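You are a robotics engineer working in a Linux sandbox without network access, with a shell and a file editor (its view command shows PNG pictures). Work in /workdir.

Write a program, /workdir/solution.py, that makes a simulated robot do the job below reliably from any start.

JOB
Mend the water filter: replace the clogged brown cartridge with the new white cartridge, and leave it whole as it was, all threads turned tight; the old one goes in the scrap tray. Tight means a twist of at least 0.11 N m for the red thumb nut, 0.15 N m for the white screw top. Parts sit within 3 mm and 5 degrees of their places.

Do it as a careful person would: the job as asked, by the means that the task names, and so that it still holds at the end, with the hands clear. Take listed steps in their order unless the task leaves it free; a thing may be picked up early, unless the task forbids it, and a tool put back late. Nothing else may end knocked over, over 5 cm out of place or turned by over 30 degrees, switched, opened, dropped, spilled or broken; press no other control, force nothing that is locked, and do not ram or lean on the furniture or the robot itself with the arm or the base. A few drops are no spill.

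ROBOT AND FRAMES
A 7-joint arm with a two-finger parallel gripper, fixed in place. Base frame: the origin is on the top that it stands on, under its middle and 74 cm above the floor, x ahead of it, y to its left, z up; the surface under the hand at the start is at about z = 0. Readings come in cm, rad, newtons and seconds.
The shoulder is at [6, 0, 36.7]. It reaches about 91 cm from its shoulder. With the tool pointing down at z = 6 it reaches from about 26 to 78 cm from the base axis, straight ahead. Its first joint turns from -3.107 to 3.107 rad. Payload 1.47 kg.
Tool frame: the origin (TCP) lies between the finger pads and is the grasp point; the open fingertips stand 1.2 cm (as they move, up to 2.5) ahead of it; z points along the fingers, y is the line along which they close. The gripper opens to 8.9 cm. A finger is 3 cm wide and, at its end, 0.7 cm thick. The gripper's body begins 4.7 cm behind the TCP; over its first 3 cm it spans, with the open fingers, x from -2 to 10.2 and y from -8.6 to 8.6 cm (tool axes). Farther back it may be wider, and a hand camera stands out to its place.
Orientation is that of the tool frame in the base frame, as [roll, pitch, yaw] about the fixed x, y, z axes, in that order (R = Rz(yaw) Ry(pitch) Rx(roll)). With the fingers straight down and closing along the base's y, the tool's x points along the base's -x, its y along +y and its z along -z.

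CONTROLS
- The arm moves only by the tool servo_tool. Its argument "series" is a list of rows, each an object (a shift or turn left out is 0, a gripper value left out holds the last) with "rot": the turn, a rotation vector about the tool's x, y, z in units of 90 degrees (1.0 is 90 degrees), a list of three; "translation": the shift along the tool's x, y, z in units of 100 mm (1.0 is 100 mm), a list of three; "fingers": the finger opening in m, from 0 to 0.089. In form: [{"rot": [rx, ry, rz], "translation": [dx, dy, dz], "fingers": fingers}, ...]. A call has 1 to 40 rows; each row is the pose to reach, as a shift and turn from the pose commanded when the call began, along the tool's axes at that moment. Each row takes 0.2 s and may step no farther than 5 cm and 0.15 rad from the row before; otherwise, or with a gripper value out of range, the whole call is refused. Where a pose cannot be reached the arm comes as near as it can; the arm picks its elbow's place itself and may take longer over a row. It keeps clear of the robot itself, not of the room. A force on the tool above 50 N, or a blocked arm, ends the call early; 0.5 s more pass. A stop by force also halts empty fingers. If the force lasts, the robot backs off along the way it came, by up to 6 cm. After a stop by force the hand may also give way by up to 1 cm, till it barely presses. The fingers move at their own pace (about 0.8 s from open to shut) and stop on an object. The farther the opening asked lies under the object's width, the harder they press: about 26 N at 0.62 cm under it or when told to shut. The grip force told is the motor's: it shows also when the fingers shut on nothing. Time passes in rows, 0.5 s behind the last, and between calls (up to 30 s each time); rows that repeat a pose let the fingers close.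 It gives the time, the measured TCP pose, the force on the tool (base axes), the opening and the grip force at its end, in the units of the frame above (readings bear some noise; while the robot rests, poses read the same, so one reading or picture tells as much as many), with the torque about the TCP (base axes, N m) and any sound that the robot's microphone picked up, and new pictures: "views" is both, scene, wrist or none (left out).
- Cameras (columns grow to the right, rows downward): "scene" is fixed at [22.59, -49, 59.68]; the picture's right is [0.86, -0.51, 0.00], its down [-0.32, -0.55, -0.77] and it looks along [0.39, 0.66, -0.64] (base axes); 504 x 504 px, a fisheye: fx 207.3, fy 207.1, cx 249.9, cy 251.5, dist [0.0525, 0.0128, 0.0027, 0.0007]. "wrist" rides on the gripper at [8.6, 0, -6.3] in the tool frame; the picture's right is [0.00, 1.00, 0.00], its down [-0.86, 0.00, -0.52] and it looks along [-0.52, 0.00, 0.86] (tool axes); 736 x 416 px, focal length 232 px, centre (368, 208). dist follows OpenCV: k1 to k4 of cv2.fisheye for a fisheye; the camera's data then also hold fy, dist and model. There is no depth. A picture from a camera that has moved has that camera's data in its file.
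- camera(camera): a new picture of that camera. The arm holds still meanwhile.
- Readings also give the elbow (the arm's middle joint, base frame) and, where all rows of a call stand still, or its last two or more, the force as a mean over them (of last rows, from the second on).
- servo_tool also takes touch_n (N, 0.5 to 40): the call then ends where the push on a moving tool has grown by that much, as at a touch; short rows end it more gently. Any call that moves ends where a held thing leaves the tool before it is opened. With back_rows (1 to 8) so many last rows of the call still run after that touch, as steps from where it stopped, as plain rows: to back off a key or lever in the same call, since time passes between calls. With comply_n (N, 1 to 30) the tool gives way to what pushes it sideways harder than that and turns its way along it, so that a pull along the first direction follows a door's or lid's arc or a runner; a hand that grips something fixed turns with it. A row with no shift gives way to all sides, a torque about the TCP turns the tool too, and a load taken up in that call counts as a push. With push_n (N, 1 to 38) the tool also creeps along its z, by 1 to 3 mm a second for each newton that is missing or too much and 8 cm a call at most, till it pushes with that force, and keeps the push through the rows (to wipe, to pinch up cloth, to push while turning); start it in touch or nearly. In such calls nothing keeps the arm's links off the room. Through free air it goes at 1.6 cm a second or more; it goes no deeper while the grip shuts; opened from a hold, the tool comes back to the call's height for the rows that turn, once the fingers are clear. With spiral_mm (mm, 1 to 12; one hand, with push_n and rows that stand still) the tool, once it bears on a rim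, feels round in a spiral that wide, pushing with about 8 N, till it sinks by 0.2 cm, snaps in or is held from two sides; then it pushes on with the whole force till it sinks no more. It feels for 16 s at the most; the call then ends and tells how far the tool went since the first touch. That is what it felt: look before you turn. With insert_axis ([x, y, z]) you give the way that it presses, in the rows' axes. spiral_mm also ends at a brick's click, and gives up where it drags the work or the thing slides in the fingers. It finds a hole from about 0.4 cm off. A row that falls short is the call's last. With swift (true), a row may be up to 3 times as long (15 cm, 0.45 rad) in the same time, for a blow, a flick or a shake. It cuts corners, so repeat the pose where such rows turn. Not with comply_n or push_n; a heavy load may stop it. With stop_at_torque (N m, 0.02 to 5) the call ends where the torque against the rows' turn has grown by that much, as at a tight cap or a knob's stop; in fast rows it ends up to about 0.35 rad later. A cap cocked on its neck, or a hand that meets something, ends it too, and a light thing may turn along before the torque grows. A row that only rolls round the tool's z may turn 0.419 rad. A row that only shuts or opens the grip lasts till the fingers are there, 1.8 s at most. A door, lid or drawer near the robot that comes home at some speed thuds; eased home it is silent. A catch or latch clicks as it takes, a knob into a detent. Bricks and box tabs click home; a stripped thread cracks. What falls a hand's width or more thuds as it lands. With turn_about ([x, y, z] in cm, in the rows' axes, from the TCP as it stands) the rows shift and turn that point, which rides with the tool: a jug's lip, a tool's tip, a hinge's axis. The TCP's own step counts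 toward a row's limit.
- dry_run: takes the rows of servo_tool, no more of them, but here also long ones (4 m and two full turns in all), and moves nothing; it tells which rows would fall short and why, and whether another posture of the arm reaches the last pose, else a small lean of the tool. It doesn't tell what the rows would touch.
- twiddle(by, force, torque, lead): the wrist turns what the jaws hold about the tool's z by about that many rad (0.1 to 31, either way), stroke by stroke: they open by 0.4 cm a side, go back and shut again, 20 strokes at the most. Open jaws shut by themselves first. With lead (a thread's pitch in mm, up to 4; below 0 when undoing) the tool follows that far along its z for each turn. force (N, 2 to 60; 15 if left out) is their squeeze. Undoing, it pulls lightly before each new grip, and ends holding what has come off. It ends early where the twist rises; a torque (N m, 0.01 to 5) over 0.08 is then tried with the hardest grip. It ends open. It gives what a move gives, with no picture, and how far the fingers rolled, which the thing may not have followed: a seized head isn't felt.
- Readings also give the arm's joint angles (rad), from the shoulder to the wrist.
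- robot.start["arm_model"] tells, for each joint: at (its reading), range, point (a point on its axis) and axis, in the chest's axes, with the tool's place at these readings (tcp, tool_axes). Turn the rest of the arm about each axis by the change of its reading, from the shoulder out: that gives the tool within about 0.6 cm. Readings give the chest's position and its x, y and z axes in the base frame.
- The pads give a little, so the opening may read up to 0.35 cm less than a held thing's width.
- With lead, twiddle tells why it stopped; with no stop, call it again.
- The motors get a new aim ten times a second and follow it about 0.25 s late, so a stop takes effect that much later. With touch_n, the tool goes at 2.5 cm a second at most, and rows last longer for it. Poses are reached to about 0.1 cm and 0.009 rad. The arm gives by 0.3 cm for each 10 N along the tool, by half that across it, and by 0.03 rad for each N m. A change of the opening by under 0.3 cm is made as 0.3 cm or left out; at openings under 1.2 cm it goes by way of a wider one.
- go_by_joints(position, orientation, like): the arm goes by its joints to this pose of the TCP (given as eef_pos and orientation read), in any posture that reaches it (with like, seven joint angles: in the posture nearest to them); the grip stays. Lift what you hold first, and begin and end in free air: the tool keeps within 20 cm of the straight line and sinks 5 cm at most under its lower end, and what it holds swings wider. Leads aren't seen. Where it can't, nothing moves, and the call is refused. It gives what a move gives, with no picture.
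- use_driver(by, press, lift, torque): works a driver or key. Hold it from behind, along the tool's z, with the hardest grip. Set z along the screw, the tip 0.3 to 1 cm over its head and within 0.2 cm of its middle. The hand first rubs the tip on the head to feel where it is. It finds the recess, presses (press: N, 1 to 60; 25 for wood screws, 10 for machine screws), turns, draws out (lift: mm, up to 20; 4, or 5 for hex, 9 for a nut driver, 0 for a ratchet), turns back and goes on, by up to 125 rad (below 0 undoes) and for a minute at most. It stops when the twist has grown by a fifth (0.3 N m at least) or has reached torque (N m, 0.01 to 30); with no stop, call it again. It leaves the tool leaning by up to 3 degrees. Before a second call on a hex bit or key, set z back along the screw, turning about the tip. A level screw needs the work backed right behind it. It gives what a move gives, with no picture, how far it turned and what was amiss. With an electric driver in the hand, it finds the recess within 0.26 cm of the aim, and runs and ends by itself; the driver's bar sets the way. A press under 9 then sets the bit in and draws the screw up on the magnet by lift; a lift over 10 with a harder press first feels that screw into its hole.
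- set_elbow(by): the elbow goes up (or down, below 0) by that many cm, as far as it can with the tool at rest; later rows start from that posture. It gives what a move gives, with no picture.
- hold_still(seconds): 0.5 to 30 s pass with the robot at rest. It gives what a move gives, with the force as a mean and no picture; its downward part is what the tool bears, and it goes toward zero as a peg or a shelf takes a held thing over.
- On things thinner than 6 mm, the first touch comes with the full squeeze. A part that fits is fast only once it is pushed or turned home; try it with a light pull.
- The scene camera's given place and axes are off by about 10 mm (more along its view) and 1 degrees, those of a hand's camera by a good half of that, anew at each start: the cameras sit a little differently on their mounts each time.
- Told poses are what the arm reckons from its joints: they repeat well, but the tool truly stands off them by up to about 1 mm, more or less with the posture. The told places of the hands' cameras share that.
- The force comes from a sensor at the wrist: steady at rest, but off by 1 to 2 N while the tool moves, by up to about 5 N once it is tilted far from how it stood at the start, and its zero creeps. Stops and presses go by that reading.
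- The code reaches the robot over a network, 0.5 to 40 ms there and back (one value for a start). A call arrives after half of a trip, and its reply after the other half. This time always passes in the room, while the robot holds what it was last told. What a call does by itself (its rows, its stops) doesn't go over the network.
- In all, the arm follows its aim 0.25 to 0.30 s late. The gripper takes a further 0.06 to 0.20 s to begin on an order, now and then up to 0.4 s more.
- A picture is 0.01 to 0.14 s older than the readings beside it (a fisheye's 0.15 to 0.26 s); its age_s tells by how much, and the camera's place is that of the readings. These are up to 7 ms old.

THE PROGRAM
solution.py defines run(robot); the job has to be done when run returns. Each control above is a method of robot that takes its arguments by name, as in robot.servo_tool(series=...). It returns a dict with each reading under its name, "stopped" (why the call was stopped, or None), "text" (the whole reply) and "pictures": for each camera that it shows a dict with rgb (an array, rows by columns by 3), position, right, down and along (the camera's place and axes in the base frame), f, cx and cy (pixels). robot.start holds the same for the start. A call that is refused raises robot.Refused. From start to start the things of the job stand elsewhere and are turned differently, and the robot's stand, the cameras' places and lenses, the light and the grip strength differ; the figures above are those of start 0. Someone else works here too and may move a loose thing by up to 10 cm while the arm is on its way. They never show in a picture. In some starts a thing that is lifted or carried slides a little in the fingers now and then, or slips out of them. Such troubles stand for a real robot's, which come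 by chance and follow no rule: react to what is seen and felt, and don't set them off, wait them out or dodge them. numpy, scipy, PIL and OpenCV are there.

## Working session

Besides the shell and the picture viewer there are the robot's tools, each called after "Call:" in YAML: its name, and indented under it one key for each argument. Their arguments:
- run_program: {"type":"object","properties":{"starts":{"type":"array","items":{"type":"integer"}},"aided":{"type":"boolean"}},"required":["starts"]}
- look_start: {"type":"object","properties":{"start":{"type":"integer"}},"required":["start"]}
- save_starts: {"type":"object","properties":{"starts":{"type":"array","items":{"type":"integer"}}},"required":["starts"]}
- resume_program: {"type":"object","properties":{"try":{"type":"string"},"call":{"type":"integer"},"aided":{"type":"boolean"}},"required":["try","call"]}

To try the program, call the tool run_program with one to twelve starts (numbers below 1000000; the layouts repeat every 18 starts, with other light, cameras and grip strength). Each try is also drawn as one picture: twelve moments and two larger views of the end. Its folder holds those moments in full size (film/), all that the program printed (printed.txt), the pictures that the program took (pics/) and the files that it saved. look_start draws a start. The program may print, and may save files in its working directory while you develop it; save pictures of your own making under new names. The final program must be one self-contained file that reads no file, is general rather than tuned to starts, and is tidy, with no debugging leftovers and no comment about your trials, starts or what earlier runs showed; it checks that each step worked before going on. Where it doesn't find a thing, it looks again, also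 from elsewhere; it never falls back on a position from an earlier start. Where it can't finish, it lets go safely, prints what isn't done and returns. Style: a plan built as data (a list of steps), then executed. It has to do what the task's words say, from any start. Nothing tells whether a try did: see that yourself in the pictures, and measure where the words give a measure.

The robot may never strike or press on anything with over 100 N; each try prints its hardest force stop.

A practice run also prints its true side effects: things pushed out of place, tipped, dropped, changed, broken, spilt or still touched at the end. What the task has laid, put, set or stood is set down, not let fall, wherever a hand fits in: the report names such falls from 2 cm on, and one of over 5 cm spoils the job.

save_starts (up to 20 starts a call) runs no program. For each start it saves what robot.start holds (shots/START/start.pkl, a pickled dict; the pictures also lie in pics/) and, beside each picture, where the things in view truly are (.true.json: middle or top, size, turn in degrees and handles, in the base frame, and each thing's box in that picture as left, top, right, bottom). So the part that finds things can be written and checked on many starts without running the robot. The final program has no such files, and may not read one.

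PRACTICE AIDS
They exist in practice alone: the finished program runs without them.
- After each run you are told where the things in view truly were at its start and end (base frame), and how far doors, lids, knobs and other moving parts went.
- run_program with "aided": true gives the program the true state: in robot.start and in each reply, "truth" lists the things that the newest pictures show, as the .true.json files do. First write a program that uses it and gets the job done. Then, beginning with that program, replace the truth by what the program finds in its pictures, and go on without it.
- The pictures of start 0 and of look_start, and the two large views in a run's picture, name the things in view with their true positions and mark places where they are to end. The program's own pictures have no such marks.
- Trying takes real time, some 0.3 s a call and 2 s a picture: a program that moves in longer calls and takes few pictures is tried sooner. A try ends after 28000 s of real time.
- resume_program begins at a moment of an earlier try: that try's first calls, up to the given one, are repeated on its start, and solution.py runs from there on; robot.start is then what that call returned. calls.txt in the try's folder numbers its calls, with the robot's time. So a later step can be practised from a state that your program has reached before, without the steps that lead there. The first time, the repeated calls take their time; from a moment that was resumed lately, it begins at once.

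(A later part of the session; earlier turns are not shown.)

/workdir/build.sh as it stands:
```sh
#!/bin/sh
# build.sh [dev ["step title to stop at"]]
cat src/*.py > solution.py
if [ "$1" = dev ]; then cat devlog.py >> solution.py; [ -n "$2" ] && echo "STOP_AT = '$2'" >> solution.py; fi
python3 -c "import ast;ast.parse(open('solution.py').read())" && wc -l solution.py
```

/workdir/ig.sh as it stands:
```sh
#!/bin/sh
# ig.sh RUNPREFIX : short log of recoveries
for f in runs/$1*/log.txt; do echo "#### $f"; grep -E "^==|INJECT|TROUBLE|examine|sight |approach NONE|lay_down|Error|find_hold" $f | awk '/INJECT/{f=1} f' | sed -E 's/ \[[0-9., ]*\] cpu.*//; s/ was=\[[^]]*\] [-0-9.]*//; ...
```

```bash
cd /workdir; ./build.sh; ./ig.sh 042 200 | grep -v -E "find_hold|approach NONE" | awk '/examine.*False/{n++; last=$0; next} {if(n)print n "x" last; n=0; print}'
```

```text
1628 solution.py
#### runs/042_start41/log.txt
INJECT drop top [-1.31 -2.83 18.62]
!! TROUBLE the part slipped out of the fingers
 examine top True [ 26.93 -47.82 1.78] mytilt=90.6 err=[-0.07 -0.02 -0.02] tilt=90
!! TROUBLE the top was not gripped
== take off the cover
 sight white cartridge True [ 15.88 -12.21 2.69] mytilt=17.3 err=[-0.02 -0.01 -0.01] tilt=18
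 sight top True [ 26.9 -47.83 1.78] mytilt=90.6 err=[-0.1 -0.03 -0.02] tilt=90
== unscrew the thumb nut
INJECT drop nut [-3.68 -4.18 18.64]
!! TROUBLE the part slipped out of the fingers
 examine nut True [ 27.21 -43.74 3.16] mytilt=2.2 err=[ 0.01 -0.04 -0.04] tilt=0
!! TROUBLE the nut was not gripped
== take off the pressure plate
 sight cover True [ -0.09 -43.07 6.65] mytilt=0.0 err=[-0.09 -0.07 -0.05] tilt=0
 sight white cartridge True [ 15.89 -12.18 2.69] mytilt=17.3 err=[-0.01 0.02 -0.01] tilt=18
 sight nut True [ 27.2 -43.76 3.16] mytilt=2.2 err=[-0. -0.06 -0.04] tilt=0
 sight top True [ 26.21 -47.3 1.78] mytilt=90.6 err=[-0.09 -0.1 -0.02] tilt=90
INJECT drop pressure plate [ 4.3 1.53 18.57]
!! TROUBLE the part slipped out of the fingers
 examine pressure plate True [ 38.99 -29.74 0.57] mytilt=0.5 
== fit the pressure plate
 sight pressure plate True [ 14.12 -47.13 0.55] mytilt=0.0 err=[ 0.02 -0.03 -0.05] tilt=180
== screw the thumb nut tight
 sight nut True [ 27.21 -43.72 3.16] mytilt=2.2 err=[ 0.01 -0.02 -0.04] tilt=0
 sight nut True [ 13.65 -47.19 0.95] mytilt=0.0 err=[-0.05 -0.09 -0.05] tilt=0
== fit the cover
 sight cover True [ -0.02 -43.08 6.65] mytilt=0.0 err=[-0.02 -0.08 -0.05] tilt=0
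== screw the top tight
 sight top True [ 26.26 -47.31 1.78] mytilt=90.6 err=[-0.04 -0.11 -0.02] tilt=90
!! TROUBLE the top was not gripped
 sight top True [ 26.23 -47.3 1.78] mytilt=90.6 err=[-0.07 -0.1 -0.02] tilt=90
!! TROUBLE the top was not gripped
 sight white cartridge True [ 15.88 -12.19 2.69] mytilt=17.3 err=[-0.02 0.01 -0.01] tilt=18
 sight top True [ 26.23 -47.31 1.78] mytilt=90.6 err=[-0.07 -0.11 -0.02] tilt=90
!! TROUBLE the top was not gripped
== lift the hand clear
#### runs/042_start42/log.txt
INJECT drop top [ 1.35 -5.07 18.55]
!! TROUBLE the part slipped out of the fingers
 examine top True [39.94 19.44 0.89] mytilt=178.8 err=[ 0.04 0.04 -0.01] tilt=180
 lay_down top at [50. 24.99 7.07] lean=-1.05
== take off the cover
!! TROUBLE the part slipped out of the fingers
 examine cover True [56.19 -0.65 3.59] mytilt=89.7 err=[-0.01 -0.05 -0.01] tilt=90
 sight top False true=(array([50.7, 24.7, 1.8]), 90)
 examine top True [50.66 24.74 1.73] mytilt=89.1 err=[-0.04 0.04 -0.07] tilt=90
!! TROUBLE the cover was not gripped
== unscrew the thumb nut
 sight cover True [56.55 -0.78 3.59] mytilt=89.7 err=[-0.05 0.02 0.09] tilt=90
 sight white cartridge True [32.41 6.39 2.79] mytilt=0.8 err=[ 0.01 -0.01 -0.01] tilt=0
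 sight top True [50.67 24.71 1.73] mytilt=89.1 err=[-0.03 0.01 -0.07] tilt=90
INJECT drop nut [-8.36 -1.56 18.68]
!! TROUBLE the part slipped out of the fingers
 examine nut True [25.42 50.01 1.42] mytilt=89.8 err=[-0.08 0.01 -0.08] tilt=90
!! TROUBLE the nut was not gripped
== take off the pressure plate
 sight cover True [56.55 -0.77 3.59] mytilt=89.7 err=[-0.05 0.03 0.09] tilt=90
 sight white cartridge False true=(array([32.4, 6.4, 2.8]), 0)
 examine white cartridge True [32.43 6.39 2.83] mytilt=0.2 err=[ 0.03 -0.01 0.03] tilt=0
 sight nut True [25.16 49.61 1.42] mytilt=89.8 err=[-0.04 0.01 -0.08] tilt=90
 sight top True [50.67 24.75 1.73] mytilt=89.1 err=[-0.03 0.05 -0.07] tilt=90
INJECT drop pressure plate [ 6.81 0.51 18.64]
!! TROUBLE the part slipped out of the fingers
 examine pressure plate True [41.01 31.84 1.57] mytilt=24.7 err=[ 0.01 0.04 -0.13] tilt=26
== fit the pressure plate
 sight pressure plate True [47.92 39.08 0.55] mytilt=0.0 err=[ 0.02 0.08 -0.05] tilt=0
== screw the thumb nut tight
 sight nut True [25.25 49.6 1.42] mytilt=89.8 err=[ 0.05 -0. -0.08] tilt=90
!! TROUBLE the nut was not gripped
 sight nut True [25.1 49.27 1.42] mytilt=89.8 err=[-0. 0.07 -0.08] tilt=90
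!! TROUBLE the nut was not gripped
 sight cover True [56.55 -0.76 3.59] mytilt=89.7 err=[-0.05 0.04 0.09] tilt=90
 sight white cartridge True [32.44 6.37 2.83] mytilt=0.2 err=[ 0.04 -0.03 0.03] tilt=0
 sight top True [50.67 24.75 1.73] mytilt=89.1 err=[-0.03 0.05 -0.07] tilt=90
 sight nut True [24.81 48.77 1.42] mytilt=89.8 err=[ 0.01 0.07 -0.08] tilt=90
!! TROUBLE the nut was not gripped
== fit the cover
 sight cover True [56.57 -0.75 3.59] mytilt=89.7 err=[-0.03 0.05 0.09] tilt=90
!! TROUBLE the cover was not gripped
 sight cover True [56.58 -0.77 3.59] mytilt=89.7 err=[-0.02 0.03 0.09] tilt=90
!! TROUBLE the cover was not gripped
 sight white cartridge True [32.44 6.37 2.83] mytilt=0.2 err=[ 0.04 -0.03 0.03] tilt=0
 sight nut False true=(array([24.4, 48.2, 1.5]), 90)
 examine nut True [24.39 48.21 1.46] mytilt=89.7 err=[-0.01 0.01 -0.04] tilt=90
 sight top True [50.67 24.74 1.73] mytilt=89.1 err=[-0.03 0.04 -0.07] tilt=90
 sight cover True [56.61 -0.82 3.59] mytilt=89.7 err=[0.01 0.08 0.09] tilt=90
 lay_down cover at [51.93 -2.94 7.01] lean=-1.05
 sight cover False true=(array([51.1, -2.2, 3.6]), 90)
 examine cover True [51.05 -2.18 3.65] mytilt=90.1 err=[-0.05 0.02 0.05] tilt=90
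 sight top True [50.68 24.74 1.73] mytilt=89.1 err=[-0.02 0.04 -0.07] tilt=90
 lay_down cover at [53.99 47.02 6.96] lean=0.55
 sight cover False true=(array([52.4, 47.1, 3.6]), 90)
 examine cover True [52.34 47.09 3.48] mytilt=90.0 err=[-0.06 -0.01 -0.12] tilt=90
 sight cover True [48.08 5.2 6.65] mytilt=0.0 err=[-0.02 -0. -0.05] tilt=0
== screw the top tight
 sight top True [50.67 24.74 1.73] mytilt=89.1 err=[-0.03 0.04 -0.07] tilt=90
 lay_down top at [49.88 27.08 6.95] lean=-1.05
 sight top True [49.97 27.11 0.9 ] mytilt=0.0 err=[0.07 0.01 0. ] tilt=0
== lift the hand clear
#### runs/042_start45/log.txt
INJECT drop top [ 0.25 -5.26 18.54]
!! TROUBLE the part slipped out of the fingers
 examine top True [18.39 26.08 0.89] mytilt=179.8 err=[-0.01 -0.02 -0.01] tilt=180
!! TROUBLE the top was not gripped
== take off the cover
 sight white cartridge True [25.44 11.49 2.8 ] mytilt=0.6 err=[-0.06 -0.01 0. ] tilt=0
 sight top True [18.39 26.08 0.89] mytilt=179.8 err=[-0.01 -0.02 -0.01] tilt=180
== unscrew the thumb nut
INJECT drop nut [-2.61 3.47 18.61]
!! TROUBLE the part slipped out of the fingers
 examine nut True [13.32 42.61 0.99] mytilt=0.4 err=[-0.08 0.01 -0.01] tilt=0
!! TROUBLE the nut was not gripped
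== take off the pressure plate
 sight cover True [46.02 23.06 6.65] mytilt=0.0 err=[-0.08 0.06 -0.05] tilt=0
 sight white cartridge True [25.44 11.49 2.8 ] mytilt=0.6 err=[-0.06 -0.01 0. ] tilt=0
 sight nut True [13.31 42.61 0.99] mytilt=0.4 err=[-0.09 0.01 -0.01] tilt=0
 sight top True [18.38 26.06 0.89] mytilt=179.8 err=[-0.02 -0.04 -0.01] tilt=180
INJECT drop pressure plate [ 2.42 -6.36 18.5 ]
!! TROUBLE the part slipped out of the fingers
1x examine pressure plate False true=(array([20.5, 27.9, 2.6]), 6)
 examine pressure plate True [20.44 27.89 2.61] mytilt=6.0 err=[-0.06 -0.01 0.01] tilt=6
== fit the pressure plate
 sight pressure plate True [29.93 47.07 0.55] mytilt=0.0 err=[-0.07 -0.03 -0.05] tilt=0
== screw the thumb nut tight
 sight nut True [13.29 42.63 0.99] mytilt=0.4 err=[-0.11 0.03 -0.01] tilt=0
 sight nut True [30.14 47.09 0.95] mytilt=0.0 err=[-0.06 -0.01 -0.05] tilt=0
== fit the cover
 sight cover True [45.99 23.05 6.65] mytilt=0.0 err=[-0.11 0.05 -0.05] tilt=0
== screw the top tight
 sight top True [18.46 26.08 0.89] mytilt=179.8 err=[-0.04 -0.02 -0.01] tilt=180
!! TROUBLE the top was not gripped
 sight top True [18.46 26.09 0.89] mytilt=179.8 err=[-0.04 -0.01 -0.01] tilt=180
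!! TROUBLE the top was not gripped
 sight white cartridge True [25.41 11.46 2.8 ] mytilt=0.6 err=[-0.09 -0.04 0. ] tilt=0
 sight top True [18.43 26.07 0.89] mytilt=179.8 err=[-0.07 -0.03 -0.01] tilt=180
!! TROUBLE the top was not gripped
== lift the hand clear
#### runs/042_start46/log.txt
INJECT drop top [ 1.8 -4.19 18.67]
!! TROUBLE the part slipped out of the fingers
 examine top True [ 39.29 -57.04 0.9 ] mytilt=179.0 err=[-0.01 -0.04 -0. ] tilt=180
 lay_down top at [ 14.03 -51.01 7.09] lean=-1.05
== take off the cover
== unscrew the thumb nut
INJECT drop nut [ 3.18 1.62 18.56]
!! TROUBLE the part slipped out of the fingers
 examine nut True [ 28.81 -35.53 1.44] mytilt=90.1 err=[ 0.01 -0.03 -0.06] tilt=90
!! TROUBLE the part slipped out of the fingers
 sight cover True [ 0.02 -43.04 6.65] mytilt=0.0 
 sight white cartridge True [ 22.73 -26.38 2.79] mytilt=0.3 err=[-0.07 0.02 -0.01] tilt=0
 sight top False true=None
 examine top True [ 13.98 -50.98 1.73] mytilt=91.1 
 examine nut True [ 14.37 -57.11 0.91] mytilt=179.5 
 lay_down nut at [ 6.04 -59. 6.91] lean=-0.85
== take off the pressure plate
INJECT drop pressure plate [ 3.39 3.22 18.64]
!! TROUBLE the part slipped out of the fingers
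 examine pressure plate True [ 40.95 -29.99 0.5 ] mytilt=0.8 err=[ 0.05 0.01 -0.1 ] tilt=0
== fit the pressure plate
 sight pressure plate True [ 14.07 -41.07 0.55] mytilt=0.0 err=[-0.03 -0.07 -0.05] tilt=0
== screw the thumb nut tight
 sight nut False true=(array([ 6.4, -59. , 1.5]), 90)
 examine nut True [ 6.44 -59.03 1.45] mytilt=89.4 err=[ 0.04 -0.03 -0.05] tilt=90
 lay_down nut at [ 14.1 -38.99 7.02] lean=-1.05
 sight nut True [ 13.59 -38.77 0.95] mytilt=0.0 err=[-0.01 -0.07 -0.05] tilt=0
== fit the cover
 sight cover True [ -0.01 -43.04 6.65] mytilt=0.0 err=[-0.01 -0.04 -0.05] tilt=0
== screw the top tight
 sight top True [ 14.04 -50.98 1.73] mytilt=91.1 err=[ 0.04 0.02 -0.07] tilt=90
 lay_down top at [ 13.98 -50.94 6.95] lean=0.55
 sight top True [ 13.96 -51.14 0.9 ] mytilt=0.0 err=[-0.04 -0.04 0. ] tilt=0
!! TROUBLE the part slipped out of the fingers
 examine top True [ 8.46 -55.61 0.9 ] mytilt=0.5 err=[-0.04 -0.01 0. ] tilt=0
== lift the hand clear
```

```bash
cd /workdir
for f in runs/042_*/log.txt; do echo "## $f"; grep -B7 "TROUBLE.*not gripped" $f | grep -E "approach|servo|TROUBLE" | awk '/approach/{a=$0; n=0; s=""; next} /servo/{n++; if(n<=2) s=s " | " $0; next} {print $0 " :: " a s; a=""; s=""; n=0}' | sed -E 's/joints allow[^]]*\]//g; s/stopped in row ([0-9]+)[^|]*/STOP\1 /g; s/ +/ /g; s/servo t=[0-9.]*//g; s/!! TROUBLE the //; s/was not gripped//; s/\[\] cpu[0-9.]*//' | cut -c1-260; done
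```

```text
## runs/042_start41/log.txt
white screw top  :: approach [ 26.93 -47.82 3.37] head=-2.27  | #90  p=[ 26.94 -47.83 5.96] F=[ 0. -0.2 0. ] w=5.81 g=0.1 touch STOP9 | #91  p=[ 26.94 -47.83 5.97] F=[ 0.1 -0.5 -0.1] w=5.81 g=0.1 
red thumb nut  :: approach [ 25.94 -43.8 4.99] head=3.12  | #160  p=[ 25.83 -43.8 5.47] F=[0.1 0.7 1.6] w=5.19 g=0.0 touch STOP12 | #161  p=[ 25.78 -43.84 5.5 ] F=[0.1 0.7 1.6] w=5.19 g=0.0 
white screw top  :: approach [ 26.26 -47.31 3.37] head=-2.27  | #363  p=[ 26.27 -47.4 5.98] F=[-0.1 -1.5 0.8] w=5.81 g=0.1 touch STOP9 | #364  p=[ 26.26 -47.38 5.99] F=[-0.1 -1.5 0.6] w=5.81 g=0.0 
white screw top  :: approach [ 26.23 -47.3 3.37] head=-2.27  | #372  p=[ 26.24 -47.35 5.96] F=[-0.7 -0.5 0.5] w=5.81 g=0.0 touch STOP10 | #373  p=[ 26.24 -47.34 5.96] F=[-0.3 -0.8 0.1] w=5.81 g=0.0 
white screw top  :: approach [ 26.23 -47.31 3.37] head=-2.27  | #387  p=[ 26.29 -47.33 5.96] F=[-0.3 -0.6 0.7] w=5.81 g=0.0 touch STOP9 | #388  p=[ 26.28 -47.33 5.97] F=[-0.3 -0.9 0.3] w=5.81 g=0.0 
## runs/042_start42/log.txt
cover  :: approach [58.5 -2.8 4.04] head=-0.75  | #144  p=[57.55 -1.89 5.34] F=[ 0. -0.2 1. ] w=8.83 g=0.0 touch STOP11 | #145  p=[57.54 -1.85 5.34] F=[ 0.7 -0.8 3.4] w=8.83 g=0.0 
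red thumb nut  :: approach [24.64 50.52 3.15] head=2.57  | #203  p=[23.91 51.07 4.55] F=[0.1 0.3 0.3] w=5.18 g=0.1 touch STOP11 | #204  p=[23.92 51.08 4.56] F=[0.1 0.3 0.2] w=5.18 g=0.1 
red thumb nut  :: approach [24.46 50.11 3.15] head=2.57  | #312  p=[23.85 50.64 4.56] F=[0. 0.4 0.2] w=5.18 g=0.1 touch STOP11 | #313  p=[23.75 50.59 4.58] F=[0.2 0.4 0.2] w=5.18 g=0.0 
red thumb nut  :: approach [24.65 49.56 3.12] head=2.57  | #321  p=[24.19 49.97 5.02] F=[0. 0.4 0.2] w=5.18 g=0.6 touch STOP11 | #322  p=[24.1 49.89 5.02] F=[0.1 0.3 0.5] w=5.18 g=0.1 
red thumb nut  :: approach [24.36 49.05 3.12] head=2.57  | #338  p=[23.87 49.39 5.05] F=[0.2 0.4 0.5] w=5.18 g=0.5 touch STOP11 | #339  p=[23.83 49.41 5.04] F=[0. 0.2 0.1] w=5.18 g=0.0 
cover  :: approach [58.97 -2.99 4.15] head=-0.75  | #350  p=[58.9 -2.98 4.26] F=[ 0.4 -0.1 0.5] w=8.9 g=0.0 touch STOP12 | #351  p=[58.89 -2.94 4.25] F=[0.3 0.1 0.6] w=8.9 g=0.0 
cover  :: approach [58.98 -3. 4.15] head=-0.75  | #364  p=[58.95 -2.95 4.26] F=[0.4 0. 0.6] w=8.9 g=0.0 touch STOP12 | #365  p=[58.94 -2.92 4.26] F=[ 0.4 -0.1 0.6] w=8.9 g=0.0 
## runs/042_start45/log.txt
white screw top  :: approach [19.2 24.96 2.74] head=2.20  | #101  p=[21.99 21.19 5.5 ] F=[-0.8 0.7 3.6] w=5.8 g=0.1 touch STOP5 | #102  p=[22.01 21.19 5.5 ] F=[-1. 0.7 3.5] w=5.8 g=0.0 
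red thumb nut  :: approach [14.36 43.31 2.84] head=0.61  | #175  p=[14.86 43.76 4.5 ] F=[-1.2 -0.1 1.6] w=5.12 g=0.0 touch STOP11 | #176  p=[14.93 43.77 4.52] F=[-1.1 -0.1 1.8] w=5.12 g=0.0 
white screw top  :: approach [19.77 26.51 2.74] head=-2.83  | #394  p=[22.74 27.5 4.58] F=[-1. -1.3 2. ] w=5.8 g=0.7 touch STOP8 | #395  p=[22.76 27.5 4.58] F=[-1.2 -1.2 2.1] w=5.8 g=0.6 
white screw top  :: approach [19.77 26.51 2.74] head=-2.83  | #405  p=[22.73 27.46 4.58] F=[-0.7 -1.9 2.4] w=5.8 g=0.1 touch STOP8 | #406  p=[22.73 27.46 4.58] F=[-1.1 -2. 2.7] w=5.8 g=0.1 
white screw top  :: approach [19.55 25.25 2.74] head=2.51  | #419  p=[19.82 25.04 2.95] F=[-1. -1.2 2.9] w=5.77 g=0.1 touch STOP12 | #420  p=[19.83 25.04 2.94] F=[-1.2 -1.1 2.8] w=5.77 g=0.0 
## runs/042_start46/log.txt
```

```bash
cd /workdir; wc -l src/*.py; cat src/i_job.py
```

```text
   18 src/a_head.py
  103 src/b_geom.py
   73 src/c_kin.py
  114 src/d_things.py
  197 src/e_view.py
  120 src/f_table.py
  236 src/g_arm.py
  291 src/h_eyes.py
  476 src/i_job.py
 1628 total


# ---------------------------------------------------------------- the job

class Job:
    """The steps of the job.  A held part is moved by the place of its bottom's middle."""

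    OVER_ROD = ROD_TIP + 2.0

    def __init__(self, robot):
        self.arm, self.scene = Arm(robot), Scene()
        self.pilot = Pilot(self.arm, self.scene)
        self.eyes = Eyes(self.arm, self.scene, self.pilot)
        self.hold = None  # the pose, in the tool's frame, of the part that is held or about to be
        self.hold_seen = False
        self.bumps = []  # poses on the way to which the hand has met something
        self.lanes = []  # balls that the hand will fill later on, which parked parts keep clear of

    # ---- handling

    @property
    def bottom(self):
        return (self.arm.pose @ self.hold).p

    def move(self, place, step=3.0, touch=None):
        """Brings the part upright to a place; tells whether a touch ended the move."""
        R = self.arm.aim.R
        R = tilt_to(R @ self.hold.R[:, 2]).T @ R
        return self.arm.slide(Pose(place - R @ self.hold.p, R), step, touch)

    def options(self, place, hover, cost=0.0, headings=HEADINGS):
        """The tool's poses that have the part upright at a place and at the hover height over it."""
        grasp = self.hold.inverse()
        return [(cost, upright(place, h) @ grasp, upright(at_height(place, hover), h) @ grasp) for h in headings]

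    def bear(self, part, hold):
        self.hold = hold
        self.pilot.load = hold.apply(part.shape.hull(0.1)) if self.arm.holding else np.zeros((0, 3))

    def open_for(self, part):
        if len(self.pilot.load):
            self.scene.last_seen[part] = self.bottom
        self.arm.open(part.width + 2.2)
        self.bear(part, self.hold or part.grasp(0).inverse())

    def look_at_hold(self, part):
        """A picture, from which the held part's pose in the fingers is corrected."""
        arm, view = self.arm, self.eyes.look()
        if not arm.holding:
            return view
        hold, leaning = self.eyes.find_hold(view, part, self.hold), arm.aim
        if leaning.R[2, 2] > -0.93 and not (hold and alike(hold, self.hold)):
            # A leaning hand sees the part against the room; against the table its outline is surer.
            plumb = Pose(leaning.p + 4 * UP, hand_axes(bearing(leaning.R[:, 0])))
            if self.pilot.can_slide(plumb):
                arm.slide(plumb)
                hold = self.eyes.find_hold(self.eyes.look(), part, self.hold)
                arm.slide(leaning)
        self.hold_seen = hold is not None
        self.bear(part, hold or self.hold)
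        view.in_the_way = [view.tool.apply(self.pilot.load)]
        return view

    def well_held(self, part):
        return alike(self.hold, part.grasp(0).inverse(), 0.65, 0.09)

    def lower(self, place, expected):
        """Lowers the part at a place until it touches; gives the height of its bottom, or None without a touch."""
        if self.bottom[2] < expected + 0.9 or not self.move(at_height(place, expected + 0.7), 0.5, touch=4):
            if not self.move(at_height(place, expected - 0.6), 0.15, touch=3):
                return None
        return self.bottom[2]

    def come_over_rod(self, part, height):
        """Takes the hand over the rod, such that it can go down till the part is at this height."""
        scene = self.scene
        for _ in range(3):
            if self.pilot.approach(self.options(at_height(scene.filter, height), self.OVER_ROD), ["rod"]) is None:
                raise Trouble("the hand has no room at the filter")
            view = self.look_at_hold(part)
            place = self.eyes.find_base(view)
            if place is not None and not part.lean:  # a leaning hand sees too little of the base to place it well
                scene.filter = place
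            if place is not None and apart(place, scene.filter) < 0.5:
                self.move(at_height(scene.filter, self.OVER_ROD))
                return view
            self.eyes.hunt_filter()
        raise Trouble("the filter is not where it was seen")

    def centre_on_rod(self, part):
        """Centres the open hand on a threaded part."""
        place = self.eyes.find_base(self.eyes.look())
        if place is not None:
            self.scene.filter = place
        self.move(at_height(self.scene.filter, np.clip(self.bottom[2], part.seat, part.seat + part.travel)))

    def take_off(self, part):
        """Takes the uppermost part off the rod."""
        height = self.scene.stack[part]
        self.hold, self.scene.last_seen[part] = None, self.scene.filter
        self.open_for(part)
        self.come_over_rod(part, height)
        if self.move(at_height(self.scene.filter, height), 0.6, touch=5):
            raise Trouble(f"the hand met something on its way to the {part.name}")
        if part.pitch:
            self.unscrew(part)
        elif not self.arm.grip(part.width):
            raise Trouble(f"the {part.name} was not gripped")
        self.bear(part, self.hold)
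        del self.scene.stack[part]
        if self.scene.stack and part not in (TOP, COVER):
            self.work_loose(part, max(self.scene.stack, key=self.scene.stack.get))
        self.draw_up(part, self.OVER_ROD)

    def draw_up(self, part, height):
        if self.arm.slide(self.arm.aim.shifted((height - self.bottom[2]) * UP), 0.6, touch=8):
            self.open_for(part)
            raise Trouble(f"the {part.name} sticks on the rod")

    def work_loose(self, part, beneath):
        """Lifts a part a little and rocks it for as long as the one beneath clings to it: the rod peels that off."""
        for _ in range(30):
            self.draw_up(part, part.seat + part.travel + 1.2)
            clings = self.eyes.clings(self.eyes.look(), beneath, self.bottom[2] - part.seat)
            if clings is False:
                return
            straight, pivot = self.arm.aim, self.bottom
            for R in (turn(angle * level(bearing(straight.R[:, 0]))) for angle in (0.07, -0.07, 0.07, -0.07, 0.0)):
                self.arm.slide(Pose(pivot + R @ (straight.p - pivot), R @ straight.R))
        if clings:
            self.lower(self.scene.filter, part.seat)
            self.open_for(part)
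            raise Trouble(f"the {beneath.name} clings to the {part.name}")

    def unscrew(self, part):
        for _ in range(8):
            if "come off" in self.arm.twiddle(-2, part, torque=0.5):
                self.arm.holding = True
                return
            self.centre_on_rod(part)
        raise Trouble(f"the {part.name} does not come off its thread")

    def grasps(self, part):
        """Options for gripping a loose part: as it is needed next or, failing that, at another lean."""
        pose = self.scene.loose[part]
        works = list(self.slanting_grasps(part, pose))
        if pose.R[2, 2] > 0.85:
            ways = ((part, 8.0 * (part is OLD)), (replace(part, lean=0.0), 7.0), (replace(part, lean=0.4), 7.5))
            works += [(cost, pose @ way.grasp(heading + bearing(pose.R[2])))
                      for (way, cost), heading in product(ways, HEADINGS)]
        options = []
        for cost, work in works:
            bumps = sum(apart(work.p, bump.p) < 4 and abs(work.R[:, 1] @ bump.R[:, 1]) > 0.75 for bump in self.bumps)
            options.append((cost + 4 * abs(work.R[2, 1]) + 5 * bumps, work, work.shifted(-7 * work.R[:, 2])))
        return options

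    @staticmethod
    def slanting_grasps(part, pose):
        """Costs and tool poses for gripping a part however it rests; the cheaper, the better it can then be stood up."""
        shape, axis = part.shape, pose.R[:, 2]
        waist = pose.apply(max(shape.height / 2, shape.height - 3) * UP)
        floor = max(shape.lowest(pose), 0)
        headings = HEADINGS if abs(axis[2]) > 0.95 else bearing(axis) + np.array([0, np.pi])
        for heading, lean in product(headings, LEANS):
            R = hand_axes(heading, lean)
            tip = waist + min(shape.radius / 2, 1.2) * R[:, 2]
            tip[2] = max(tip[2], floor + 0.2 + 1.5 * abs(np.sin(lean)))
            needed = np.array([lean_for(end * axis @ R) for end in ((1, -1) if part in EITHER_WAY_UP else (1,))])
            costs = 12 + 2 * np.abs(needed - part.lean) + 8 * np.abs(needed - np.clip(needed, LEANS[0], LEAN))
            yield costs.min(), Pose(tip - fingertip(part.width) * R[:, 2], R)

    def pick(self, part):
        """Picks a loose part up."""
        scene, arm = self.scene, self.arm
        self.open_for(part)
        self.eyes.locate(part)
        self.eyes.settle_doubts(part)
        grasps = self.grasps(part)
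        work = self.pilot.approach(grasps, [part]) or self.pilot.approach(grasps, [part, "tray"], least=-0.8)
        if work is None:
            raise Trouble(f"the hand has no room at the {part.name}")
        hover = arm.aim
        if arm.slide(work, 0.6, touch=5):
            self.bumps.append(work)
        elif arm.grip(part.width):
            self.bear(part, self.squared(part, arm.pose.inverse() @ scene.loose.pop(part)))
            arm.lift(0.6)
            arm.slide(hover, 1.5)
            return
        self.open_for(part)
        arm.slide(hover)
        raise Trouble(f"the {part.name} was not gripped")

    @staticmethod
    def squared(part, hold):
        """A part's pose in the fingers, once they have centred it and put its axis square to their closing."""
        middle, axis = hold.apply(part.shape.height / 2 * UP) * [1, 0, 1], unit(hold.R[:, 2] * [1, 0, 1])
        if part in EITHER_WAY_UP and axis[2] > 0:
            axis = -axis
        return Pose(middle - part.shape.height / 2 * axis, np.column_stack([np.cross([0, -1, 0], axis), [0, -1, 0], axis]))

    def fetch(self, part):
        if not self.arm.holding:
            self.eyes.settle_doubts(part)
            self.take_off(part) if part in self.scene.stack else self.pick(part)

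    def release(self, part, floor):
        self.scene.loose[part] = upright(at_height(self.bottom, floor))
        self.open_for(part)
        self.arm.lift(7)

    def set_down(self, part, place):
        """Sets the held part down at a place and lifts the hand off it; tells whether it met the floor there."""
        height = self.lower(place, place[2])
        if height is None or abs(height - place[2]) > 0.5:
            self.move(at_height(place, place[2] + 6))
            return False
        self.release(part, place[2])
        return True

    def parking(self, part, spacing):
        """Places on bare table, out of the way of the work, with their costs."""
        scene, table = self.scene, self.scene.table
        tall = 7 if part is COVER else 0
        reach, way = apart(table.cells, self.eyes.shoulder), apart(table.cells, scene.filter)
        gaps = [(ndimage.distance_transform_edt(table.bare), 6 + tall / 2), (table.room[..., 6], 10),
                (scene.off_stand(table.cells), 10), (way - 9, 8 + tall), (apart(table.cells, scene.tray) - 9, 5 + tall)]
        gaps += [(apart(table.cells, scene.middle(other)), (14 if other in (COVER, NEW) else 9) + tall)
                 for other in scene.loose]
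        gaps += [(apart(table.cells, place), 10) for place in scene.shunned]
        free = np.all([gap > spacing * least for gap, least in gaps], axis=0) & (reach > 30) & (reach < 68)
        free[1::2] = free[:, 1::2] = False
        cost = 0.08 * np.abs(way - 17 - 2 * tall) + 0.03 * np.abs(reach - 46)
        for x, y, z, radius in self.lanes:
            aside = np.maximum(apart(table.cells, np.array([x, y])) - part.shape.radius, 0)
            cost += 3 * (np.hypot(aside, max(z - part.shape.height, 0)) < radius + 2.5)
        return list(zip(table.cells[free], cost[free]))

    def come_over_table(self, part):
        """Takes the held part over a free place at which the hand can also grip it as it should; gives the place."""
        def options(places):
            return [option for place, cost in places for option in self.options(place, 6, cost, HEADINGS[::2])]

        for spacing in (1.0, 0.7):
            places, hold, load = self.parking(part, spacing), self.hold, self.pilot.load
            if not self.well_held(part):
                self.bear(part, part.grasp(0).inverse())
                places = [((work @ self.hold).p, cost)
                          for cost, work, _, _ in self.pilot.rank(options(places), part.width + 3, ())]
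                self.hold, self.pilot.load = hold, load
            if self.pilot.approach(options(places)):
                return at_height(self.bottom, 0)
        return None

    def park(self, part):
        """Stands the held part on the table or, where the hand can't have it upright there, lays it down."""
        for _ in range(4):
            place, hold = self.come_over_table(part), self.hold
            if place is None:
                break
            self.look_at_hold(part)
            if alike(self.hold, hold):
                self.move(at_height(place, 6))
                if self.set_down(part, place):
                    return
                self.scene.shunned.append(place)
        self.lay_down(part)

    def lay_down(self, part):
        """Lets go of the held part on the table, as nearly upright as the hand can have it there."""
        hold = self.hold
        fingertips = box_corners([-1.5, 1.5], [0], [fingertip(part.width)])
        ends, middle = np.vstack([hold.apply(part.shape.hull()), fingertips]), hold.apply(part.shape.height / 2 * UP)
        for lean in sorted(LEANS, key=lambda lean: abs(lean - lean_for(hold.R[:, 2]))):
            R = hand_axes(0, lean)
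            self.hold = Pose(at_height(R @ middle, (ends @ R[2]).min()) @ R, R.T)
            place = self.come_over_table(part)
            if place is not None:
                self.move(place - 0.5 * UP, 0.3, touch=3)
                self.release(part, 0.0)
                return
        self.hold = hold
        raise Trouble(f"no place was found for the {part.name}")

    def thread(self, part):
        """Lowers the held part onto the rod, feeling for the way where it stops short, and lets go."""
        place, rest = self.scene.filter, part.seat + part.travel
        stop = self.lower(place, ROD_TIP - part.mouth)
        for _ in range(5):
            stop = stop or self.lower(place, rest)
            if stop is None:
                raise Trouble(f"the {part.name} found no seat")
            if self.caught() if part is TOP else stop < rest + 0.3:
                self.scene.stack[part] = rest
                self.open_for(part)
                return
            if part is not TOP:
                place, stop = self.feel_way(part, place, stop, rest)
            elif self.arm.feel_round():
                place, stop = self.bottom, None
            else:
                break
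        raise Trouble(f"the {part.name} does not go down the rod")

    def feel_way(self, part, middle, block, rest):
        """Tries places around till the part passes a block; gives the place that did and the height of a new stop."""
        on_tip = block + part.mouth > ROD_TIP - 0.4
        rings = ((0.17, 6), (0.33, 10), (0.5, 14)) if on_tip else ((0.1, 6), (0.2, 8), (0.3, 10))
        for shift in np.vstack([ring(radius, np.arange(count) * 2 * np.pi / count) for radius, count in rings]):
            self.arm.lift(0.4)
            if not self.move(at_height(middle + shift, block + 0.3), 0.15, touch=6):
                stop = self.lower(middle + shift, block - 0.1)
                if stop is None or stop < max(block - 0.35, rest + 0.3):
                    return middle + shift, stop
        self.move(at_height(middle, block + 0.1))
        if block > rest + 0.8 or part is COVER:
            raise Trouble(f"the {part.name} finds no way down the rod")
        return middle, rest  # it is on its seat, and has slid in the fingers

    def caught(self):
        """Tells whether the rod's tip is in the held part's hole: lifted a little, the part still can't go sideways."""
        arm, start = self.arm, self.arm.aim
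        arm.lift(0.2)
        touched = arm.slide(arm.aim.shifted(0.6 * start.R[:, 1]), 0.15, touch=3)
        arm.slide(start.shifted(0.2 * UP))
        arm.slide(start)
        return touched

    def tighten(self, part):
        """Turns a threaded part down till it is tight twice in a row."""
        self.hold, tight = part.grasp(0).inverse(), 0
        for _ in range(12):
            self.centre_on_rod(part)
            tight = tight + 1 if "rose" in self.arm.twiddle(2, part, part.twist) else 0
            if self.arm.opening < part.width - 0.5:
                raise Trouble(f"the {part.name} is not on its thread")
            if tight == 2:
                self.scene.stack[part] = part.seat
                return
        raise Trouble(f"the {part.name} does not get tight")

    def recover(self, part):
        """After a mishap: lifts the hand clear and finds out whether the part is on the rod."""
        arm, scene = self.arm, self.scene
        if part is None or arm.holding and apart(self.bottom, scene.filter) > 3:
            return
        if not arm.holding:
            self.open_for(part)
        self.pilot.rise(self.OVER_ROD + part.grip)
        if not arm.holding and part not in scene.loose and apart(self.scene.last_seen[part], scene.filter) < 12:
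            scene.stack.pop(part, None)
            self.hold = part.grasp(0).inverse()
            height = self.eyes.height_on_rod(self.come_over_rod(part, part.seat), part, part.seat, ROD_TIP)
            if height is not None:
                scene.stack[part] = part.seat if height < part.seat + 0.4 else height

    # ---- steps

    def survey(self, _):
        """Finds the things, and the room that the leaning hand will need at them."""
        scene = self.scene
        self.eyes.survey()
        self.hold, balls = OLD.grasp(0).inverse(), hand_balls(OLD.width + 2.2)
        for options, ignore in ((self.options(at_height(scene.filter, OLD.seat), self.OVER_ROD), "rod"),
                                (self.options(at_height(scene.tray, TRAY_FLOOR), 12), "tray"), (self.grasps(NEW), NEW)):
            for _, work, _, _ in self.pilot.rank(options, OLD.width + 2.2, [ignore])[:1]:
                self.lanes += np.column_stack([work.apply(balls[:, :3]), balls[:, 3]]).tolist()

    def set_aside(self, part):
        if part not in self.scene.loose:
            self.fetch(part)
            self.park(part)

    def discard(self, part):
        scene, eyes = self.scene, self.eyes
        self.fetch(part)
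        just_seen = False
        for _ in range(4):
            place = at_height(scene.tray, TRAY_FLOOR)
            if self.pilot.approach(self.options(place, 12), ["tray"]) is None:
                self.park(part)
                raise Trouble("the hand has no room at the tray")
            if not eyes.sight_tray([self.look_at_hold(part)]) and not just_seen:
                just_seen = eyes.sight_tray(eyes.views_around(place, 38), within=40)
            elif apart(scene.tray, place) < 2.5 and self.set_down(part, at_height(scene.tray, TRAY_FLOOR)):
                self.move(at_height(self.bottom, 12))
                if eyes.sight_tray([eyes.look()]) and apart(scene.middle(part), scene.tray) > 4.5:
                    raise Trouble(f"the {part.name} stands beside the tray")
                return
        raise Trouble(f"the {part.name} could not be set in the tray")

    def bring(self, part):
        """Brings a part over the rod; one that sits badly in the fingers is set down and gripped anew."""
        for count in range(4):
            self.fetch(part)
            if self.well_held(part):
                self.come_over_rod(part, part.seat)
                if self.well_held(part) and (self.hold_seen or count):
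                    return
            elif count:
                self.scene.shunned.append(self.scene.last_seen[part])
            self.park(part)
        raise Trouble(f"the {part.name} sits badly in the fingers")

    def fit(self, part):
        if self.scene.stack.get(part, np.inf) > part.seat + part.travel + 0.3:
            self.bring(part)
            self.thread(part)
        elif part.pitch:
            self.come_over_rod(part, part.seat)
            self.move(at_height(self.scene.filter, self.scene.stack[part]), 0.6, touch=5)
        if part.pitch:
            self.tighten(part)
        self.move(at_height(self.bottom, self.OVER_ROD))
        height = self.eyes.height_on_rod(self.eyes.look(), part, part.seat - 0.4, part.seat + 2.5)
        if height is not None and height > part.seat + 0.6:
            raise Trouble(f"the {part.name} is not down on its seat")

    def withdraw(self, _):
        self.pilot.rise(34)

    def let_go(self, part):
        """Sets down what is still held and lifts the hand clear."""
        if self.arm.holding:
            self.park(part)
        self.arm.open(8.9)
        self.withdraw(None)


PLAN = [
    ("survey the table", Job.survey, None),
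    ("unscrew the top", Job.set_aside, TOP),
    ("take off the cover", Job.set_aside, COVER),
    ("unscrew the thumb nut", Job.set_aside, NUT),
    ("take off the pressure plate", Job.set_aside, PLATE),
    ("take off the carbon block", Job.set_aside, CARBON),
    ("take off the spacer", Job.set_aside, SPACER),
    ("put the brown cartridge in the scrap tray", Job.discard, OLD),
    ("fit the white cartridge", Job.fit, NEW),
    ("fit the spacer", Job.fit, SPACER),
    ("fit the carbon block", Job.fit, CARBON),
    ("fit the pressure plate", Job.fit, PLATE),
    ("screw the thumb nut tight", Job.fit, NUT),
    ("fit the cover", Job.fit, COVER),
    ("screw the top tight", Job.fit, TOP),
    ("lift the hand clear", Job.withdraw, None),
]
ATTEMPTS = 6


def attempt(job, title, step, part):
    """Does a step, starting it again after a mishap; tells whether it got done."""
    for count in range(ATTEMPTS):
        try:
            if count > 1:
                job.scene.doubted = list(job.scene.loose)
            if count:
                job.recover(part)
            step(job, part)
            return True
        except Trouble as trouble:
            print(f"{title}: {trouble}")
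    return False


def run(robot):
    job = Job(robot)
    for index, (title, step, part) in enumerate(PLAN):
        if not attempt(job, title, step, part):
            try:
                job.let_go(part)
            except Trouble as trouble:
                print(f"letting go: {trouble}")
            print("Not done: " + "; ".join(entry[0] for entry in PLAN[index:]) + ".")
            return
    print("The filter is mended.")
```

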